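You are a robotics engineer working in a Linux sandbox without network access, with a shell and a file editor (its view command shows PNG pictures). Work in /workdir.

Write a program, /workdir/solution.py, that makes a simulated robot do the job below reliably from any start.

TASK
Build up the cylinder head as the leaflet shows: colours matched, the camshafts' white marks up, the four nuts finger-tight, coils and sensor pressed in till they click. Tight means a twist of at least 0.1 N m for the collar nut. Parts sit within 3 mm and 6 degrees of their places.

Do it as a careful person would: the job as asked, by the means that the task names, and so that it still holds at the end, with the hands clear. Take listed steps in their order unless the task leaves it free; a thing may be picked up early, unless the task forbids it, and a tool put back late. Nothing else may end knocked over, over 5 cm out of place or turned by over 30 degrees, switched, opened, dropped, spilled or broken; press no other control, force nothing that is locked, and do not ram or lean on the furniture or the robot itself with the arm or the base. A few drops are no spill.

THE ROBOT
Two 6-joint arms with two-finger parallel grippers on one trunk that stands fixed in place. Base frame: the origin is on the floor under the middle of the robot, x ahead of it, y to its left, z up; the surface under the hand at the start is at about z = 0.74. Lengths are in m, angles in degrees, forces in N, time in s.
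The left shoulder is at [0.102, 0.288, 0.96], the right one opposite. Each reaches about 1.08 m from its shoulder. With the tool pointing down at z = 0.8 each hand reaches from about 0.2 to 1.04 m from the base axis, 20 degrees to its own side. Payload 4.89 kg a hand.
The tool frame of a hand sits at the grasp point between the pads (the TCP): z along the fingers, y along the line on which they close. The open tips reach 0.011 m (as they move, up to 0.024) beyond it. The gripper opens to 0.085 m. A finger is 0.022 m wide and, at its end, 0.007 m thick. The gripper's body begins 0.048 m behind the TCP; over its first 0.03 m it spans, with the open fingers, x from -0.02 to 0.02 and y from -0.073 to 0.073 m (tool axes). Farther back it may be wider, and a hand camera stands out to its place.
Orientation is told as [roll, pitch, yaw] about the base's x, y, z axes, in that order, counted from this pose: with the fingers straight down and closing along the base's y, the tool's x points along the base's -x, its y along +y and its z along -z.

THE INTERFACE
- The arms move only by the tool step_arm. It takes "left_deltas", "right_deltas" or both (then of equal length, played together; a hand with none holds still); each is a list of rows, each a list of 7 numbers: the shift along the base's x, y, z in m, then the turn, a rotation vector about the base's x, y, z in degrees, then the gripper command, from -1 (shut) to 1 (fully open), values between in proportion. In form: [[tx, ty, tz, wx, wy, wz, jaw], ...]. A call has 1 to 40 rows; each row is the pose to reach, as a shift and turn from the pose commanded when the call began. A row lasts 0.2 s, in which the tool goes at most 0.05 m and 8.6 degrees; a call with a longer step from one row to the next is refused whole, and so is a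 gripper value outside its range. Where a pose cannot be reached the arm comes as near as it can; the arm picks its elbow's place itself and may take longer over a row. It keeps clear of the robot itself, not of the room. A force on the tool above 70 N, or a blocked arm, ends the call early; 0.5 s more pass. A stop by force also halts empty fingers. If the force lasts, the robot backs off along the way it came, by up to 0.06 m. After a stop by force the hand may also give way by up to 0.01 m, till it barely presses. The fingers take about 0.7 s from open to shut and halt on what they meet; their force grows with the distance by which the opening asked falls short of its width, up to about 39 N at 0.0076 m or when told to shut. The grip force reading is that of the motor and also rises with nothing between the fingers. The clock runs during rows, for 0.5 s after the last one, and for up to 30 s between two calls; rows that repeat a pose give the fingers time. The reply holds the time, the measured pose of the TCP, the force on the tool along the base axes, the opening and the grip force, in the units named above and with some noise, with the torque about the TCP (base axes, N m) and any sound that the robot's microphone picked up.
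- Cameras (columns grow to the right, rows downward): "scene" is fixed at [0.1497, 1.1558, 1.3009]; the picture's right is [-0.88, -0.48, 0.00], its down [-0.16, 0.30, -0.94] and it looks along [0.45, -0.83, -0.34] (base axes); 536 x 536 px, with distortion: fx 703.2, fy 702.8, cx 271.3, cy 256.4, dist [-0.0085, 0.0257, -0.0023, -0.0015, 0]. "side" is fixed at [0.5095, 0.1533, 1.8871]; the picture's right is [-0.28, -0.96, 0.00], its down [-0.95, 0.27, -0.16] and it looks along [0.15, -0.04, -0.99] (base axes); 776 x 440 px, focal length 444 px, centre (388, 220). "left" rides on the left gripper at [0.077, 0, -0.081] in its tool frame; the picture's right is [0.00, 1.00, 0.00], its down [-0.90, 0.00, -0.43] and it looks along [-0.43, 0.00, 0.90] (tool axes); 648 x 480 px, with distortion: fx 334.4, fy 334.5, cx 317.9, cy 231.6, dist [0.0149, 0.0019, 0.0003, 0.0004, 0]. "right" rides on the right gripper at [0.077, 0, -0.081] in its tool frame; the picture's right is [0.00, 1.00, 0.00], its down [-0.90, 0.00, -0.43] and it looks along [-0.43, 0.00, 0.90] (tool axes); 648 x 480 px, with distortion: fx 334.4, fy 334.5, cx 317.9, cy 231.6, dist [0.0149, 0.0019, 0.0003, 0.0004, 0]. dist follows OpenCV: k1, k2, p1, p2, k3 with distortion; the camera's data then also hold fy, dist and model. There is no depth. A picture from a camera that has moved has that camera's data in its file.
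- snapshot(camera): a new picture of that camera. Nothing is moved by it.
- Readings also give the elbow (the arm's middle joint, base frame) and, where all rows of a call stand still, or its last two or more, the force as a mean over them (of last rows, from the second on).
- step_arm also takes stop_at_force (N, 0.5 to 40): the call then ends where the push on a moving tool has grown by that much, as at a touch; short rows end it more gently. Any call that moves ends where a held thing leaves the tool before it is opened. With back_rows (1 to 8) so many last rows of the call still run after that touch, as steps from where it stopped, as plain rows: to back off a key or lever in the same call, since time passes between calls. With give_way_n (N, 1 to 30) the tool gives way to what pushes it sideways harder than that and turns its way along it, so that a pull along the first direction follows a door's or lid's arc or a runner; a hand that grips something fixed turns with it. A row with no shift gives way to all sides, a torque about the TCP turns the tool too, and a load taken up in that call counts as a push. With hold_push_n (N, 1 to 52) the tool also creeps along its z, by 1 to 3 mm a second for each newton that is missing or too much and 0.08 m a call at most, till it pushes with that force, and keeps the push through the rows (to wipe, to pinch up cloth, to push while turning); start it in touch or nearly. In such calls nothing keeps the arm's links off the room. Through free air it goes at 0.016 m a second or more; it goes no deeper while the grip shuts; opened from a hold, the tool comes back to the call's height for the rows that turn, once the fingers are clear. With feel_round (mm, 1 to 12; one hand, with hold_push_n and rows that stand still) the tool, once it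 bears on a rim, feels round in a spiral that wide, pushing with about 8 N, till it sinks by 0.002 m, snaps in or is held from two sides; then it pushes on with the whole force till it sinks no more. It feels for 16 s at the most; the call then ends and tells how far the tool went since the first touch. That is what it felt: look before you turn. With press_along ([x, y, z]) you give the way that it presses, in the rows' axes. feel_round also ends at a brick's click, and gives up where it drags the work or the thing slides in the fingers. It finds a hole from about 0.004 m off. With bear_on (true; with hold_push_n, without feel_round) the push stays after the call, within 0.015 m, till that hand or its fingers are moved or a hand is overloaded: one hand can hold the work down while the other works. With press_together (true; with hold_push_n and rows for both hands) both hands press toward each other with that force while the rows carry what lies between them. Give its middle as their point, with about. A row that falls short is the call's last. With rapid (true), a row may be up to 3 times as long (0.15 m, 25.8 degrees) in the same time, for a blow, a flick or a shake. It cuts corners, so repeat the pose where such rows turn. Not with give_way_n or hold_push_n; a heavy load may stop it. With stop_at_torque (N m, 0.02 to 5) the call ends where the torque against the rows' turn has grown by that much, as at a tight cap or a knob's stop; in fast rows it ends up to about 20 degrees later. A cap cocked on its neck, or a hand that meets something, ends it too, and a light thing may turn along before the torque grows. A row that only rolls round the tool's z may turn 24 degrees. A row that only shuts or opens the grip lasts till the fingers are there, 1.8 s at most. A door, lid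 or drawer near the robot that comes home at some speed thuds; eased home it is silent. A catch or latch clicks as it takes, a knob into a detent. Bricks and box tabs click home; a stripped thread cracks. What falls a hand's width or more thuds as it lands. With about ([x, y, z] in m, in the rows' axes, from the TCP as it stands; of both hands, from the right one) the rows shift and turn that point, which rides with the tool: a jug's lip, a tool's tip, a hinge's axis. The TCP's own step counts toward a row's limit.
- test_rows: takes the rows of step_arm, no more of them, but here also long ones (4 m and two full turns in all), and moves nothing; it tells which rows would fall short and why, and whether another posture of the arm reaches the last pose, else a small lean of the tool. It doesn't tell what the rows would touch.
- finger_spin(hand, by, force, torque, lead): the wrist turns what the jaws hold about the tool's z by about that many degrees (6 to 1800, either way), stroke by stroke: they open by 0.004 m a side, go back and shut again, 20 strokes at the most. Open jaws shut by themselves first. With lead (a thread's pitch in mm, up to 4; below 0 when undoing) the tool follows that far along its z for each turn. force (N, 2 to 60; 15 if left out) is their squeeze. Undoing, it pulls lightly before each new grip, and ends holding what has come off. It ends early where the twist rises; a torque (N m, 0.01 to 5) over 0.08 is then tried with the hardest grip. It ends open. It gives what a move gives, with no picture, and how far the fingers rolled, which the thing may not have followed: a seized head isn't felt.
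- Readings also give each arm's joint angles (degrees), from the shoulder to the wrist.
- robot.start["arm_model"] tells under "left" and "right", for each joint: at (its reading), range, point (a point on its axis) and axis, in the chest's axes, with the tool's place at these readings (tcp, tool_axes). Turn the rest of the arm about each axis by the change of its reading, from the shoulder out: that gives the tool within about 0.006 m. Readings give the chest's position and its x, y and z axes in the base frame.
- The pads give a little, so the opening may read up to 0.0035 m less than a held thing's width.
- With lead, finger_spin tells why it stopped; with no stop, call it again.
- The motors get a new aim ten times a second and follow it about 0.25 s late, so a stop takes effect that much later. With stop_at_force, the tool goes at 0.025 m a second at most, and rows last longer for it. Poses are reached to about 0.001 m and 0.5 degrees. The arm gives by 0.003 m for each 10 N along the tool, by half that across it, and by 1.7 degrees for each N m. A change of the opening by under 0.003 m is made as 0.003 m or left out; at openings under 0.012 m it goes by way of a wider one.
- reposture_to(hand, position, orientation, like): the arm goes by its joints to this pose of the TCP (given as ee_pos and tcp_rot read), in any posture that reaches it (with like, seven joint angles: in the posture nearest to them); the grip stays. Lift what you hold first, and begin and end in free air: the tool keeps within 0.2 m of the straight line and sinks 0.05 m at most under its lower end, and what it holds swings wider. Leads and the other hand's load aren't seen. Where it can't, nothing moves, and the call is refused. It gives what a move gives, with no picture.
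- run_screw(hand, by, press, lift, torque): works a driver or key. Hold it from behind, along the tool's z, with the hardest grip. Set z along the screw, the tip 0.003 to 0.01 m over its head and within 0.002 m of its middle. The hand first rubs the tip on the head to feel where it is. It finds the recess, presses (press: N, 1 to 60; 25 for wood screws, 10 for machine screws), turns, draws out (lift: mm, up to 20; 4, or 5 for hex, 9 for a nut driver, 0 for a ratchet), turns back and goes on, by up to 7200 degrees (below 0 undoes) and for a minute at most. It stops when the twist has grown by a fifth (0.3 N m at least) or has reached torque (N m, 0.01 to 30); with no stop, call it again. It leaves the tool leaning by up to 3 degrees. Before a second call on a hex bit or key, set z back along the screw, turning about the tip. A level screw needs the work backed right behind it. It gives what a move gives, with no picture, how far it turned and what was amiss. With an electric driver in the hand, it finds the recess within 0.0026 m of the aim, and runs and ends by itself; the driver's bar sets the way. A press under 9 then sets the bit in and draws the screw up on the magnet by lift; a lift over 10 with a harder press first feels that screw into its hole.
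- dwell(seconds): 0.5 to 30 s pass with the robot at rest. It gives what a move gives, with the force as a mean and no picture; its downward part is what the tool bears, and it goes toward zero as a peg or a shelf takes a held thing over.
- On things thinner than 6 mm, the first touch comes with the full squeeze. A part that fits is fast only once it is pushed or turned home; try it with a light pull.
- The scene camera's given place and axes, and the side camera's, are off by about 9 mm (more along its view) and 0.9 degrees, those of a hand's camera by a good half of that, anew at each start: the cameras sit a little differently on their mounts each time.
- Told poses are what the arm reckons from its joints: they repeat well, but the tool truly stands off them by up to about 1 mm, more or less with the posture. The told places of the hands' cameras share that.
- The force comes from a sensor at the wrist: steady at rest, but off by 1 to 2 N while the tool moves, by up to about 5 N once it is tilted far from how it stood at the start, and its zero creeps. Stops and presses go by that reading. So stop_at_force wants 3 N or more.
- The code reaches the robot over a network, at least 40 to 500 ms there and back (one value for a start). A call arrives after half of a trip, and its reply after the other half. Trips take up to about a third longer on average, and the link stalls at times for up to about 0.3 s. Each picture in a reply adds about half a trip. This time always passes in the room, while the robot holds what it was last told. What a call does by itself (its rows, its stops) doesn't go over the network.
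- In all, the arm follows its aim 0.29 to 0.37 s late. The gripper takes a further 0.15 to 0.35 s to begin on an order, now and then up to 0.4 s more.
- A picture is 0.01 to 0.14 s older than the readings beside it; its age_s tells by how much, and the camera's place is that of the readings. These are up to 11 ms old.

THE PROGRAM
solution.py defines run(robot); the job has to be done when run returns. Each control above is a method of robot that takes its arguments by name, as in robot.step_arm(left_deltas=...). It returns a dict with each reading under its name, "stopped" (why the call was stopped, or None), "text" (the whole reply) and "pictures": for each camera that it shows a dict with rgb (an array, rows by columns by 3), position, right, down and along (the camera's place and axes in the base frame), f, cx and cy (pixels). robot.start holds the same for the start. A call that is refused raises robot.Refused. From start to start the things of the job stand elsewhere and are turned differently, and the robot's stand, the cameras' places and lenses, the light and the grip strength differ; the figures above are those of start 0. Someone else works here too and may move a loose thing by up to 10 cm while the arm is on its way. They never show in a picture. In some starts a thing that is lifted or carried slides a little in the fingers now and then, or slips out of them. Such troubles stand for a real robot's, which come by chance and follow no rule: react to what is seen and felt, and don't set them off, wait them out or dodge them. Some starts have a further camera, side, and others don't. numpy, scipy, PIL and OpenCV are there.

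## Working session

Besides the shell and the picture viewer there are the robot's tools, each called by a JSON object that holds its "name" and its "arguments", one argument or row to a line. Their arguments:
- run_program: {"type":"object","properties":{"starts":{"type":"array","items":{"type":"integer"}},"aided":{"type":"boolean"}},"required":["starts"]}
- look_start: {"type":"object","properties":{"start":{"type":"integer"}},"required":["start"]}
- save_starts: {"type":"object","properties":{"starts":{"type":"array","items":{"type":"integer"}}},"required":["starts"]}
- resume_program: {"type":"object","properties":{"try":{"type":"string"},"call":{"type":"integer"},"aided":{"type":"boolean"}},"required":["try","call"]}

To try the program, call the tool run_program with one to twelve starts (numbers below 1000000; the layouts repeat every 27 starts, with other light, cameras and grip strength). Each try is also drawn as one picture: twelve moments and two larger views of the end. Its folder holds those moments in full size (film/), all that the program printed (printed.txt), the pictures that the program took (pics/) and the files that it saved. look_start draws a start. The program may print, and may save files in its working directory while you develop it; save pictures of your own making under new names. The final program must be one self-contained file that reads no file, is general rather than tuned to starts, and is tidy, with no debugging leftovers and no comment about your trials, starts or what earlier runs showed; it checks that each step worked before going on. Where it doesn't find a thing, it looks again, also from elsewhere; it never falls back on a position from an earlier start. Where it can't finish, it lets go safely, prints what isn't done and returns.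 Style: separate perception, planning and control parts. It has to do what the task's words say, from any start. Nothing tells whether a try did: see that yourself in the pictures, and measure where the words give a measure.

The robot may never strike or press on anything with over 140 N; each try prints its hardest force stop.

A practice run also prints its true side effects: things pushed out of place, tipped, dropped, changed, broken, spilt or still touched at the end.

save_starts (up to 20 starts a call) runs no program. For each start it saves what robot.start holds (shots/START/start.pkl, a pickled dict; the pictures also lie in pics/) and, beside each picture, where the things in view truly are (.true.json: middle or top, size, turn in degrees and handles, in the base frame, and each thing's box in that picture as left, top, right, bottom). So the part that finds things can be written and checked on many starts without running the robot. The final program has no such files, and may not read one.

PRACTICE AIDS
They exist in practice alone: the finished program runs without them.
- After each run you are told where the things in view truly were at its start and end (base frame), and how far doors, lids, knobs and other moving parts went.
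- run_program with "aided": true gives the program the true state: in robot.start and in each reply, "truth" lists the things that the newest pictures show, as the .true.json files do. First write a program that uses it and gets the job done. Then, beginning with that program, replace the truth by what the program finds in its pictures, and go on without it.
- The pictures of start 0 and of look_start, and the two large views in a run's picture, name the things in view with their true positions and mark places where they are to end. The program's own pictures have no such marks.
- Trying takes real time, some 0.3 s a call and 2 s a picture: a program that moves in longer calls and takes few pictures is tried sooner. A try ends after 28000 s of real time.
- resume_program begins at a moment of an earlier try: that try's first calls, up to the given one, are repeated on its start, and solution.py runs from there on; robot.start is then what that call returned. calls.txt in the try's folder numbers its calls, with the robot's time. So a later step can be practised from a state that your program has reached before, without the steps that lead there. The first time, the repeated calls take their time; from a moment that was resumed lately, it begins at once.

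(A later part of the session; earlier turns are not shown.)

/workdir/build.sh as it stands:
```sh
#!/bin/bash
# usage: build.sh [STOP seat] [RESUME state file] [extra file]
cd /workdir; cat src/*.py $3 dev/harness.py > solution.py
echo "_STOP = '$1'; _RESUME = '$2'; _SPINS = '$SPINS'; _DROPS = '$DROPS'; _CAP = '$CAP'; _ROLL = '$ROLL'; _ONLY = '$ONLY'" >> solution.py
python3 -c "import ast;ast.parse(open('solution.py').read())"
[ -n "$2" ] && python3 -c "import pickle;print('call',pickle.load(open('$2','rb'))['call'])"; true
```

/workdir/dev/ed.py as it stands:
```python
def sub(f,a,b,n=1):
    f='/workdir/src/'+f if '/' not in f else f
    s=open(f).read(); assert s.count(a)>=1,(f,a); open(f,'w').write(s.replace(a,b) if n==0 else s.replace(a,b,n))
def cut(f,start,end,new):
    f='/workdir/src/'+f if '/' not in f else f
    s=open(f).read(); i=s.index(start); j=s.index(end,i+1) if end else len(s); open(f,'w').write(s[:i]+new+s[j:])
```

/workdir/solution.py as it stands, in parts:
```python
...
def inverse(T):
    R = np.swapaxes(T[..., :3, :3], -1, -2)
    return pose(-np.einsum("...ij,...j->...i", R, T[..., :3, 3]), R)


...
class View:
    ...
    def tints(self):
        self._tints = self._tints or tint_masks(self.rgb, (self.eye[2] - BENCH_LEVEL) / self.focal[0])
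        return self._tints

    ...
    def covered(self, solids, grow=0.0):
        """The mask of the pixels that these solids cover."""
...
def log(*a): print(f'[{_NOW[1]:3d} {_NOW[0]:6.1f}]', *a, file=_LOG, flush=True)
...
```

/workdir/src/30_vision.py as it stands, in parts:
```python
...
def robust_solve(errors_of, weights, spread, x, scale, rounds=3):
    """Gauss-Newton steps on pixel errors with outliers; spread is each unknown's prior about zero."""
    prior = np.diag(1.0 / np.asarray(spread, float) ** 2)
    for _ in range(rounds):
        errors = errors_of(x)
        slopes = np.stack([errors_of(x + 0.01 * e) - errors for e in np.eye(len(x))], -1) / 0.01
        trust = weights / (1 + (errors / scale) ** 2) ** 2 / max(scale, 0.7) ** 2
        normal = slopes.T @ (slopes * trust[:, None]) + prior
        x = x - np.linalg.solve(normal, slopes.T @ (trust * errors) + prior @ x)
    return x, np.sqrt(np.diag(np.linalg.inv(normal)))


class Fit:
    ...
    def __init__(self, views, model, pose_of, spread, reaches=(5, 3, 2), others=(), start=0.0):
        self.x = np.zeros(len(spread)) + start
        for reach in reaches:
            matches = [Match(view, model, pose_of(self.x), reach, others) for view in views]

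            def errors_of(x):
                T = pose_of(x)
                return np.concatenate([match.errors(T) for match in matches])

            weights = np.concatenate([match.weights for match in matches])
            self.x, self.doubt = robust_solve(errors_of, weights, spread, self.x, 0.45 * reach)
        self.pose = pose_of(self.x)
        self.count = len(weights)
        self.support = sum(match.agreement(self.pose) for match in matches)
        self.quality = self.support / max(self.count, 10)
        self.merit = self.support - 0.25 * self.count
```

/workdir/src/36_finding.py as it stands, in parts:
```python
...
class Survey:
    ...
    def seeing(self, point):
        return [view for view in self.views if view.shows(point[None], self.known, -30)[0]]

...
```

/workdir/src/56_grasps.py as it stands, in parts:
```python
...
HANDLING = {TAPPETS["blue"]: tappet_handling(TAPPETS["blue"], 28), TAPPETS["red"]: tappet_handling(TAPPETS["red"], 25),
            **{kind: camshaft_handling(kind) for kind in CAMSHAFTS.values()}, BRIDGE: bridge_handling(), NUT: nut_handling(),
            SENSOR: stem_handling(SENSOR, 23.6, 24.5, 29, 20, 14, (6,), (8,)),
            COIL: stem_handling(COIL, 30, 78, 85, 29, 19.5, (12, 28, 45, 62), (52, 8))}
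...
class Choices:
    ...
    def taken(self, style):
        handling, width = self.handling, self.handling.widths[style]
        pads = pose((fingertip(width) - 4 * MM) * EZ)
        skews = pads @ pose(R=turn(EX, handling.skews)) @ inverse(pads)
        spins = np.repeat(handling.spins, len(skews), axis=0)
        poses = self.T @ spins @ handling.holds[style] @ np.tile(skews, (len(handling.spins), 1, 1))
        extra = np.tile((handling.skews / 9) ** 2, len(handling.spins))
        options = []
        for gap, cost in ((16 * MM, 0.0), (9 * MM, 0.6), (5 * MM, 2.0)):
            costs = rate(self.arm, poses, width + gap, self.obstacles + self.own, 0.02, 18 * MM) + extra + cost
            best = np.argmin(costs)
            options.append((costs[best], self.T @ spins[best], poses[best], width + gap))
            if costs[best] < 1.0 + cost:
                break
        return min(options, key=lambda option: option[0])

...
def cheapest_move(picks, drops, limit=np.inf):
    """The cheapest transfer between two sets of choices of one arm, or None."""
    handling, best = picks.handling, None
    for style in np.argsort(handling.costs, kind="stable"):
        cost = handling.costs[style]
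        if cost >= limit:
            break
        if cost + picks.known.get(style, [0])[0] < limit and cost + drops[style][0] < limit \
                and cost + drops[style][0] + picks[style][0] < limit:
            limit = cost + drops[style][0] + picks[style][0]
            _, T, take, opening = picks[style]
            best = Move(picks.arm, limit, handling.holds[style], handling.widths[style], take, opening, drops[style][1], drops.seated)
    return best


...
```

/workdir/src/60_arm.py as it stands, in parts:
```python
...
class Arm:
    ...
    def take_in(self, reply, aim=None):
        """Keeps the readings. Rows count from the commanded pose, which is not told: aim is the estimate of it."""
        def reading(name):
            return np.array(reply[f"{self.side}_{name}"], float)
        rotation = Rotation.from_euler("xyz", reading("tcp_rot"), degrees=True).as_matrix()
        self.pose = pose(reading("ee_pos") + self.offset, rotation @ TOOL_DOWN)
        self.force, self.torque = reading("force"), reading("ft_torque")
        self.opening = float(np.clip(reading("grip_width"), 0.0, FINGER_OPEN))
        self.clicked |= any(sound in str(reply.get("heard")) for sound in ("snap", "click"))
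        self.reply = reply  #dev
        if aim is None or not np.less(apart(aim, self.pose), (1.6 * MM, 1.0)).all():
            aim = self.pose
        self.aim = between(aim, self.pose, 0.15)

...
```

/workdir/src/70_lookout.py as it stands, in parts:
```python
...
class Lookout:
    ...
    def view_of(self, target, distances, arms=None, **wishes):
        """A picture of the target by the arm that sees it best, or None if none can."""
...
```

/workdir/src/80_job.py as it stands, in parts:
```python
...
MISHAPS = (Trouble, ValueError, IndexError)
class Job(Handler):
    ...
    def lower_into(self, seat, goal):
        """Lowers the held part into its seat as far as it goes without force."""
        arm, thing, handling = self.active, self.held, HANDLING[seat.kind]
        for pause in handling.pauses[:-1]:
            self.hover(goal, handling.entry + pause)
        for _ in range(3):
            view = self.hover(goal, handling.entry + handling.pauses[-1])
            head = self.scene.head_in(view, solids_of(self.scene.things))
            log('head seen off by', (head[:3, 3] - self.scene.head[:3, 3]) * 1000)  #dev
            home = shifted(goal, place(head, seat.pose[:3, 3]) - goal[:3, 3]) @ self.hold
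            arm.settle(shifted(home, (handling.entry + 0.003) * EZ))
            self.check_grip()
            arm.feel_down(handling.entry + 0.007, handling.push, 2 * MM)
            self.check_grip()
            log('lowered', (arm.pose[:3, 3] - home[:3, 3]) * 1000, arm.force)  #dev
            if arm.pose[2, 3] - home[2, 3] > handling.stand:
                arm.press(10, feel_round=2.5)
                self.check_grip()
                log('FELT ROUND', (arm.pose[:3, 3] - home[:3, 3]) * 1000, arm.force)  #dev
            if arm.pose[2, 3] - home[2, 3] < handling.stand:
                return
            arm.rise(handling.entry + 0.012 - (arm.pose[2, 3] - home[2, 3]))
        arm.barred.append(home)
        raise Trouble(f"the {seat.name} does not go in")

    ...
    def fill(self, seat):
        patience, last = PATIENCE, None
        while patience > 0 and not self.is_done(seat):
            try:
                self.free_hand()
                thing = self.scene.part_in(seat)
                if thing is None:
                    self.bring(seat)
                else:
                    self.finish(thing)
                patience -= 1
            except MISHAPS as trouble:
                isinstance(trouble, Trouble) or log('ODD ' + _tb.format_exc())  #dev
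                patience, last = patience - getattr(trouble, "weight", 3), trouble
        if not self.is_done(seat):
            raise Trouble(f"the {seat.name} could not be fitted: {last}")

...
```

```bash
cd /workdir; cat src/32_tints.py src/34_head.py src/50_kinematics.py src/52_collision.py
```

```text
def hue_and_saturation(rgb):
    hsv = cv2.cvtColor(np.asarray(rgb, np.float32).reshape(-1, 1, 3), cv2.COLOR_RGB2HSV).reshape(rgb.shape)
    return hsv[..., 0], hsv[..., 1] * hsv[..., 2] / (hsv[..., 2] + 12.0)


def disc(diameter):
    size = 2 * int(diameter / 2) + 1
    return cv2.getStructuringElement(cv2.MORPH_ELLIPSE, (size, size))


def tint_masks(rgb, pixel_size):
    """Which pixels have each of the tints by which things are noticed."""
    hue, saturation = hue_and_saturation(cv2.GaussianBlur(rgb, (0, 0), 0.7))
    value = rgb.max(-1)

    def near(middle, width, least):
        return (np.abs(wrap(hue - middle)) < width) & (saturation > least)

    bench = near(160, 32, 0.065) & (saturation < 0.34)
    around = cv2.morphologyEx(value, cv2.MORPH_CLOSE, disc(min(13 * MM / pixel_size, 41)))
    return {"red": near(354, 21, 0.17), "blue": near(220, 20, 0.22), "green": near(135, 24, 0.36),
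            "brass": near(54, 14, 0.15), "wood": near(35, 22, 0.06), "grey": ~bench & (saturation < 0.2),
            "white": (saturation < 0.16) & (value > 0.66 * np.percentile(value, 99)) & ~bench,
            "hole": value < 0.68 * around, "bench": bench}


def blobs(mask, least=6):
    """The pixel lists of a mask's connected regions."""
    count, labels, stats, _ = cv2.connectedComponentsWithStats(mask.astype(np.uint8))
    found = []
    for label in np.flatnonzero(stats[1:, 4] >= least) + 1:
        left, top, width, height = stats[label, :4]
        rows, columns = np.nonzero(labels[top:top + height, left:left + width] == label)
        found.append(np.stack([columns + left, rows + top], -1).astype(float))
    return found


def label_strips(view, hue, level):
    """Middle, direction and length of each strip of this hue that may be one of the head's labels."""
    hues, saturation = hue_and_saturation(view.rgb)
    mask = (np.abs(wrap(hues - hue)) < 22) & (saturation > 0.38)
    pieces = [view.on_level(pixels, level)[:, :2] for pixels in blobs(mask, 12)]
    joined = [np.vstack([a, b]) for i, a in enumerate(pieces) for b in pieces[:i]
              if np.linalg.norm(a.mean(0) - b.mean(0)) < 0.12]
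    strips = []
    for points in pieces + joined:
        middle, (length, width), angle = cv2.minAreaRect(np.float32(points / MM))
        if length < width:
            length, width, angle = width, length, angle + 90
        if 110 < length < 175 and width < 24:
            strips.append((np.r_[middle, level / MM] * MM, angle, length))
    return strips


def level_moves(T):
    """The poses that lie shifted from T and turned about the vertical."""
    return lambda x: pose(T[:3, 3] + x[:3] * MM, turn(EZ, x[3]) @ T[:3, :3])


def find_head(view, level):
    """The head's pose from its blue and red labels, or None. level is about the deck's height."""
    fits = []
    for blue, blue_angle, _ in label_strips(view, 222, level):
        for red, red_angle, _ in label_strips(view, 358, level):
            scale = 2 * LABEL_Y * MM / np.linalg.norm(blue - red)
            yaw = heading(blue - red) - 90
            if 0.8 < scale < 1.25 and all(abs(wrap(2 * (angle - yaw))) < 24 for angle in (blue_angle, red_angle)):
                guess = pose(view.eye + scale * ((blue + red) / 2 - view.eye), turn(EZ, yaw))
                fits.append(Fit([view], HEAD, level_moves(guess), (10, 10, 10, 5), (5, 4, 3, 2)))
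    return max((fit for fit in fits if fit.quality > 0.3), key=lambda fit: fit.support, default=None)


def white_balance(views, head):
    """The colour gains under which the head's deck looks grey."""
    spots = place(head, DECK_SPOTS)
    colours = np.concatenate([view.sample(view.project(spots), view.raw)[view.shows(spots, moved(HEAD.solids, head))]
                              for view in views]).astype(float)
    colours = colours[(colours.max(1) < 245) & (colours.min(1) > 30)]
    if len(colours) < 5:
        return np.ones(3)
    return np.median(colours.mean(1, keepdims=True) / colours, axis=0)


def calibrate(views, mount, head):
    """The camera's true place on the hand and the head's pose, from views of the head out of many directions."""
    seen = []
    for view in views:
        start = find_head(view, head[2, 3])
        start = start.pose if start else head
        fit = Fit([view], HEAD, lambda x: start @ small_move(x), (8, 8, 8, 2, 2, 2), (5, 3, 2))
        if fit.quality > 0.45 and fit.support > 120:
            seen.append(Match(view, HEAD, fit.pose, 2))
    if len(seen) < 4:
        return None
    head_of = level_moves(head)

    def errors_of(x):
        return np.concatenate([match.errors(head_of(x[6:]), match.view.tool @ mount @ small_move(x)) for match in seen])

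    x, weights = np.zeros(10), np.concatenate([match.weights for match in seen])
    for scale in (30.0, 4.0, 1.5, 0.9):
        x, _ = robust_solve(errors_of, weights, (8, 8, 8, 1, 1, 1, 20, 20, 20, 5), x, scale, 2)
    if np.median(np.abs(errors_of(x))) > 0.6:
        return None
    return mount @ small_move(x), head_of(x[6:])


class Kinematics:
    """Closed-form inverse kinematics of one arm, with the elbow up."""

    JOINTS = [0, 1, 3, 4, 5, 6]

    def __init__(self, start, side):
        model = start["arm_model"][side]
        chest = pose(start["chest position"], np.array(start["chest axes"]).T)
        points = place(chest, np.array(model["point"])[self.JOINTS])
        axes = np.array(model["axis"])[self.JOINTS] @ chest[:3, :3].T
        tool = chest @ pose(model["tcp"], np.array(model["tool_axes"]).T)
        across, along_tool = axes[1], tool[:3, 2]
        flat = points - np.outer(points @ across, across)
        self.shoulder = points[0]
        self.other_shoulder = place(chest, np.array(model["point"][0]) * [1, -1, 1])
        self.limits = np.array(model["range"])[self.JOINTS]
        self.upper = np.linalg.norm(flat[2] - flat[1])
        self.fore = np.linalg.norm(flat[3] - flat[2])
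        self.tool_length = (tool[:3, 3] - points[4]) @ along_tool
        wrist = tool[:3, 3] - self.tool_length * along_tool
        self.offset = (wrist - self.shoulder) @ across
        self.wrist_link = np.linalg.norm(wrist - points[4])
        self.branch = np.sign(np.cross(along_tool, across) @ (wrist - points[4]))
        self.signs = np.sign([axes[0][2], 1.0, axes[2] @ across, axes[3] @ across,
                              axes[4] @ (wrist - points[4]), axes[5] @ along_tool])
        self.zero = np.array(model["at"])[self.JOINTS] - self.signs * self._angles(tool)[0]

    def _angles(self, T):
        along_tool = T[..., :3, 2]
        wrist = T[..., :3, 3] - self.tool_length * along_tool
        out = wrist - self.shoulder
        radius = np.maximum(np.hypot(out[..., 0], out[..., 1]), abs(self.offset) + MM)
        azimuth = np.arctan2(out[..., 1], out[..., 0]) - np.arcsin(self.offset / radius)
        ahead = np.stack([np.cos(azimuth), np.sin(azimuth), 0 * azimuth], -1)
        across = np.cross(EZ, ahead)
        link = self.branch * unit(np.cross(along_tool, across))
        end = out - self.wrist_link * link
        x, z = dot(end, ahead), end[..., 2]
        span = np.hypot(x, z)
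        bend = np.arccos(np.clip((span ** 2 - self.upper ** 2 - self.fore ** 2) / (2 * self.upper * self.fore), -1, 1))
        upper = np.arctan2(x, z) - np.arctan2(self.fore * np.sin(bend), self.upper + self.fore * np.cos(bend))
        link_pitch = np.arctan2(-link[..., 2], dot(link, ahead)) + np.pi / 2
        angles = np.stack([np.degrees(azimuth), np.degrees(upper), np.degrees(bend), np.degrees(link_pitch - upper - bend),
                           signed_angle(across, along_tool, link), signed_angle(link, T[..., :3, 0], along_tool)], -1)
        elbow = self.shoulder + self.upper * (np.sin(upper)[..., None] * ahead + np.cos(upper)[..., None] * EZ)
        fore_end = self.shoulder + x[..., None] * ahead + z[..., None] * EZ
        return angles, self.upper + self.fore - span, np.stack([elbow, fore_end, self.shoulder + end, wrist], -2)

    def solve(self, T):
        """Joint angles, the reach to spare, and the points elbow, forearm's end, first and second wrist."""
        angles, spare, points = self._angles(T)
        joints = self.zero + self.signs * angles
        joints[..., 5] = wrap(joints[..., 5])
        return joints, spare, points


class Body:
    """Clusters of surface points that ride with the tool, each with the gap it wants to keep."""

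    CLUSTER = 16

    def __init__(self, groups):
        clusters, gaps = [], []
        for solids, step, gap in groups:
            pending = [solid.skin(step) for solid in solids]
            while pending:
                points = pending.pop()
                if len(points) > self.CLUSTER:
                    order = np.argsort(points[:, np.argmax(np.ptp(points, axis=0))], kind="stable")
                    pending += np.array_split(points[order], 2)
                else:
                    clusters.append(np.resize(points, (self.CLUSTER, 3)))
                    gaps.append(gap)
        self.points, self.gaps = np.array(clusters), np.array(gaps)
        self.centres = self.points.mean(1)
        self.radii = np.linalg.norm(self.points - self.centres[:, None], axis=-1).max(1)

    def clearance(self, poses, obstacles, cap=8 * MM):
        """For each tool pose, the room left beyond the wanted gaps, told up to cap."""
        result = np.full(len(poses), cap)
        centres = place(poses, self.centres)
        margins = self.radii + self.gaps + cap
        for obstacle, near in neighbours(centres, margins, obstacles):
            rows, clusters = np.nonzero((obstacle.distance(centres[:, near]) < margins[near]) & (result > -5 * MM)[:, None])
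            distances = obstacle.distance(place(poses[rows], self.points[near[clusters]]))
            np.minimum.at(result, rows, distances.min(-1, initial=1.0) - self.gaps[near[clusters]])
        return result


def neighbours(tracks, margins, obstacles):
    """Each obstacle that may come within the margins of some tracks (poses x tracks x 3), with those tracks."""
    low, high = tracks.min(0, initial=9.0) - margins[:, None], tracks.max(0, initial=-9.0) + margins[:, None]
    bounds = np.array([obstacle.bounds for obstacle in obstacles]).reshape(-1, 2, 3)
    near = ((bounds[:, None, 0] < high) & (bounds[:, None, 1] > low)).all(-1)
    return [(obstacles[i], np.flatnonzero(near[i])) for i in np.flatnonzero(near.any(1))]


@lru_cache(maxsize=64)
def hand_body(opening, load=(), load_gap=0.0):
    tips, links, body = hand_solids(opening)
    return Body([(tips, 4.5 * MM, 0.8 * MM), (links, 8 * MM, 2.5 * MM), (body, 11 * MM, 5 * MM),
                 (load, 7 * MM, load_gap)])


def lean_and_spin(R):
    """A tool orientation as its lean from straight down (a rotation vector) and its spin about the vertical."""
    lean = swing(-EZ, R[:3, 2])
    return turn_vector(lean), heading((lean.T @ R[:3, :3] @ TOOL_DOWN)[:, 0])


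def tool_rotation(lean, spin):
    return Rotation.from_rotvec(lean, degrees=True).as_matrix() @ turn(EZ, spin) @ TOOL_DOWN


def glide(A, B, long_way=False, step=0.04, turn_step=7.0):
    """Poses from A (left out) to B along a straight line, starting and ending gently."""
    (lean_a, spin_a), (lean_b, spin_b) = lean_and_spin(A), lean_and_spin(B)
    spin = wrap(spin_b - spin_a)
    spin -= 360.0 * np.sign(spin) * long_way
    rows = max(np.linalg.norm(B[:3, 3] - A[:3, 3]) / step,
               np.hypot(np.linalg.norm(lean_b - lean_a), 1.15 * spin) / turn_step)
    speeds = np.ones(1) if rows < 0.3 else np.r_[0.5, np.ones(int(np.ceil(rows)) - 1), 0.5]
    share = np.cumsum(speeds)[:, None] / speeds.sum()
    return pose(A[:3, 3] + share * (B[:3, 3] - A[:3, 3]),
                tool_rotation(lean_a + share * (lean_b - lean_a), spin_a + share[:, 0] * spin))


class Planner:
    """Finds poses and ways that one arm can take among the obstacles."""

    WRIST_RADIUS = 0.075

    def __init__(self, kinematics):
        self.kinematics = kinematics

    def reaches(self, poses, spare=6 * MM, margin=4.0):
        """Whether the arm can take these poses, and without reaching across the other one's shoulder."""
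        joints, left, points = self.kinematics.solve(poses)
        out, other = (point[..., :2] - self.kinematics.shoulder[:2] for point in (points[..., -1, :], self.kinematics.other_shoulder))
        passing = np.linalg.norm(out * np.clip(dot(out, other) / dot(out, out), 0, 1)[..., None] - other, axis=-1)
        limits = self.kinematics.limits
        inside = ((joints > limits[:, 0] + margin) & (joints < limits[:, 1] - margin)).all(-1)
        return inside & (passing > 0.29) & (left > spare) & (left < 0.62) & (np.abs(joints[..., 4] - 90) < 66)

    def clearance(self, poses, body, obstacles, cap=8 * MM):
        """Room round the hand, its load and the wrist at each pose."""
        joints = self.kinematics.solve(poses)[2]
        links = np.concatenate([joints, (joints[:, 1:] + joints[:, :-1]) / 2], axis=1)
        result = body.clearance(poses, obstacles, cap)
        for obstacle, near in neighbours(links, np.full(links.shape[1], self.WRIST_RADIUS + cap), obstacles):
            result = np.minimum(result, obstacle.distance(links[:, near]).min(-1) - self.WRIST_RADIUS)
        return result

    def drawn_in(self, poses, spare=12 * MM):
        """The poses, drawn towards the shoulder where they lie out of reach."""
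        for _ in range(3):
            lack = np.maximum(spare - self.kinematics.solve(poses)[1], 0.0)
            inward = unit((self.kinematics.shoulder - poses[..., :3, 3]) * [1, 1, 0])
            poses = shifted(poses, 1.1 * lack[..., None] * inward)
        return poses

    def leg(self, A, B):
        """A straight way from A to B on which the wrist turns the way that its stop allows, or None."""
        spare = min(12 * MM, *self.kinematics.solve(np.array([A, B]))[1])
        for long_way in (False, True):
            poses = self.drawn_in(glide(A, B, long_way), spare)
            joints = self.kinematics.solve(np.concatenate([A[None], poses]))[0]
            if np.abs(np.diff(joints, axis=0)).max() < 60 and np.abs(joints[:, 5]).max() < 174.5:
                return poses
        return None

    def column(self, T, height):
        """Poses from T up to this height, as straight up as the reach allows."""
        if height < T[2, 3] + MM:
            return T[None]
        spare = min(12 * MM, self.kinematics.solve(T)[1])
        return np.concatenate([T[None], self.drawn_in(glide(T, shifted(T, (height - T[2, 3]) * EZ)), spare)])

    def keeps_clear(self, poses, body, obstacles, room):
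        """Whether a way leaves this much room, or near its ends as much as there is."""
        poses = halved(halved(poses))
        clearances = self.clearance(poses, body, obstacles, 0.02)
        gone = np.linalg.norm(poses[:, None, :3, 3] - poses[[0, -1], :3, 3], axis=-1)
        wanted = np.min(clearances[[0, -1]] - 1.5 * MM + np.maximum(gone - 0.04, 0) / 6, axis=1)
        return (clearances >= np.minimum(wanted, room)).all()

    def way(self, A, B, body, obstacles):
        """The lowest way from A to B that keeps clear, going up, across and down if need be; or None."""
        low, high = sorted([A[2, 3], B[2, 3]])
        for room, height in product((0.012, 0.0), (low, *np.arange(high, max(low + 0.4, high + 0.1), 0.035))):
            up, down = self.column(A, height), self.column(B, height)
            across = self.leg(up[-1], down[-1])
            if across is not None:
                poses = np.concatenate([up, across, down[-2::-1]]) if len(down) > 1 else np.concatenate([up, across])
                if self.keeps_clear(poses, body, obstacles, room):
                    return poses[1:]
        return None


def halved(poses):
    """A way with a further pose in the middle of each step."""
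    middles = (poses[1:] + poses[:-1]) / 2
    middles[:, :3, :3] = Rotation.from_matrix(middles[:, :3, :3]).as_matrix()
    result = np.empty((2 * len(poses) - 1, 4, 4))
    result[::2], result[1::2] = poses, middles
    return result
```

```bash
cd /workdir; cat > /tmp/e.py <<'EOF'
exec(open('dev/ed.py').read())
def head(f,text):
    f='src/'+f; s=open(f).read(); bar='# '+'='*86+'\n'
    open(f,'w').write(bar+'# '+text+'\n'+bar+'\n'+s)
s=open('src/10_geometry.py').read()
open('src/10_geometry.py','w').write('''"""Builds up a cylinder head: tappets, camshafts, bridges, nuts, sensor and coils, in the leaflet's order.

The hand cameras survey the bench and are calibrated on the head. Every part is then looked at from close by,
taken, carried low, measured again in the fingers, fitted under force control and checked in its seat.
A part that has been moved or has slipped is looked for anew.

The file has five parts: geometry, the things' shapes, perception, planning and control.
"""
'''+s)
head('32_tints.py','PERCEPTION: tints, the head and the cameras\' calibration')
head('36_finding.py','PERCEPTION: finding the loose things')
head('38_scene.py','PERCEPTION: keeping track of the scene')
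head('50_kinematics.py','PLANNING: reach, clearance, ways and viewpoints')
head('56_grasps.py','PLANNING: grasps and moves')
EOF
python3 /tmp/e.py; cat > final.sh <<'EOF'
#!/bin/bash
# builds the final, self-contained solution.py
cd /workdir; cat src/*.py | grep -v '#dev$' | python3 -c "
import sys,re
s=sys.stdin.read().rstrip()+'\n'
open('solution.py','w').write(s)
import ast; ast.parse(s); assert 'log(' not in s.replace('np.log(','') and '_tb' not in s
"
wc -l solution.py
EOF
chmod +x final.sh; ./final.sh; python3 -m pyflakes solution.py 2>&1 | head; python3 -m pycodestyle --max-line-length=150 solution.py 2>&1 | head; awk 'length>140' solution.py | wc -l
python3 - <<'EOF'
import re,ast,collections
s=open('/workdir/solution.py').read(); t=ast.parse(s)
names=collections.Counter(re.findall(r'[A-Za-z_]\w*',s))
for n in ast.walk(t):
    if isinstance(n,(ast.FunctionDef,ast.ClassDef)) and names[n.name]==1: print('unused def',n.name)
    if isinstance(n,ast.Attribute) and isinstance(n.ctx,ast.Store) and names[n.attr]==1: print('unused attr',n.attr,n.lineno)
    if isinstance(n,ast.Name) and isinstance(n.ctx,ast.Store) and names[n.id]==1: print('unused name',n.id,n.lineno)
for f in ast.walk(t):
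    if isinstance(f,ast.FunctionDef):
        st={n.id for n in ast.walk(f) if isinstance(n,ast.Name) and isinstance(n.ctx,ast.Store)}|{a.arg for a in f.args.args}
        ld={n.id for n in ast.walk(f) if isinstance(n,ast.Name) and isinstance(n.ctx,ast.Load)}
        u=st-ld-{'_','self'}
        if u: print('unused local',f.name,u)
attrs=collections.Counter(n.attr for n in ast.walk(t) if isinstance(n,ast.Attribute) and isinstance(n.ctx,ast.Load))
print({n.attr for n in ast.walk(t) if isinstance(n,ast.Attribute) and isinstance(n.ctx,ast.Store) and not attrs[n.attr]})
EOF
```

```text
2857 solution.py
python3.13: No module named pyflakes
python3.13: No module named pycodestyle
4
unused def run
unused def __getitem__
unused local blobs {'count'}
unused local cheapest_move {'T'}
unused local seen_from {'eye'}
unused local lower_into {'thing'}
{'doubt', 'force', 'weight', 'torque'}
```

```bash
cd /workdir; cat > /tmp/e.py <<'EOF'
exec(open('dev/ed.py').read())
sub('32_tints.py','count, labels, stats, _ =','_, labels, stats, _ =')
sub('56_grasps.py','''        spins = np.repeat(handling.spins, len(skews), axis=0)
        poses = self.T @ spins @ handling''','''        poses = self.T @ np.repeat(handling.spins, len(skews), axis=0) @ handling''')
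sub('56_grasps.py','(costs[best], self.T @ spins[best], poses[best], width + gap)','(costs[best], poses[best], width + gap)')
sub('56_grasps.py','_, T, take, opening = picks[style]','_, take, opening = picks[style]')
sub('80_job.py','arm, thing, handling = self.active, self.held, HANDLING[seat.kind]','arm, handling = self.active, HANDLING[seat.kind]')
sub('30_vision.py','return x, np.sqrt(np.diag(np.linalg.inv(normal)))','return x')
sub('30_vision.py','self.x, self.doubt = robust_solve','self.x = robust_solve')
sub('34_head.py','x, _ = robust_solve','x = robust_solve')
sub('60_arm.py','self.force, self.torque = reading("force"), reading("ft_torque")','self.force = reading("force")  #dev')
sub('80_job.py','''            except MISHAPS as trouble:
                isinstance''','''            except MISHAPS as trouble:
                isinstance''')
EOF
python3 /tmp/e.py; grep -n "robust_solve" src/*.py dev/*.py | cut -c1-120; ./final.sh; awk 'length>140 {print FNR": "$0}' solution.py; CAP=4200 ./build.sh; tail -1 solution.py
```

```text
src/30_vision.py:147:def robust_solve(errors_of, weights, spread, x, scale, rounds=3):
src/30_vision.py:172:            self.x = robust_solve(errors_of, weights, spread, self.x, 0.45 * reach)
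src/34_head.py:65:        x = robust_solve(errors_of, weights, (8, 8, 8, 1, 1, 1, 20, 20, 20, 5), x, scale, 2)
dev/common.py:51:        y,sd=robust_solve(res,np.concatenate([m.weights for m,J in data]),np.r_[spread,[dspread]*len(na
dev/m_head2.py:35:    for sc,r in((20,2),(3,1),(0.9,2)): x,sd=robust_solve(res,W,sp,x,sc,r)
2855 solution.py
1012:         tinted = [view.tints[thing.kind.tint][view.covered(thing.solids) & ~view.covered(view.screens)] for view in self.seeing(thing.middle)]
1420:         return Fit([view], kind, lambda x: view.tool @ pads @ small_move(x) @ inverse(pads) @ inverse(hold), spread, (6, 4, 3, 2), start=start)
1954:     options = [(rate(arm, poses, opening, surroundings(scene, arms, arm, thing), 0.02) + extra + 0.3 * i, arm) for i, arm in enumerate(arms)]
2401:                     views += filter(None, [self.view_of(self.scene.head[:3, 3], (0.21, 0.25, 0.3), [arm], slant=slant, wrist=wrist + shift)])
_STOP = ''; _RESUME = ''; _SPINS = ''; _DROPS = ''; _CAP = '4200'; _ROLL = ''; _ONLY = ''
```

```bash
cd /workdir; cat > /tmp/e.py <<'EOF'
exec(open('dev/ed.py').read())
sub('36_finding.py','''        tinted = [view.tints[thing.kind.tint][view.covered(thing.solids) & ~view.covered(view.screens)] for view in self.seeing(thing.middle)]''','''        tinted = [view.tints[thing.kind.tint][view.covered(thing.solids) & ~view.covered(view.screens)]
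                  for view in self.seeing(thing.middle)]''')
sub('38_scene.py','''@ inverse(pads) @ inverse(hold), spread, (6, 4, 3, 2), start=start)''','''@ inverse(pads) @ inverse(hold),
                   spread, (6, 4, 3, 2), start=start)''')
sub('56_grasps.py','''0.02) + extra + 0.3 * i, arm) for i, arm in enumerate(arms)]''','''0.02) + extra + 0.3 * i, arm)
               for i, arm in enumerate(arms)]''')
sub('70_lookout.py','''                    views += filter(None, [self.view_of(self.scene.head[:3, 3], (0.21, 0.25, 0.3), [arm], slant=slant, wrist=wrist + shift)])''','''                    view = self.view_of(self.scene.head[:3, 3], (0.21, 0.25, 0.3), [arm], slant=slant, wrist=wrist + shift)
                    views += filter(None, [view])''')
EOF
python3 /tmp/e.py; CAP=4200 ./build.sh; tail -1 solution.py
```

```text
_STOP = ''; _RESUME = ''; _SPINS = ''; _DROPS = ''; _CAP = '4200'; _ROLL = ''; _ONLY = ''
```

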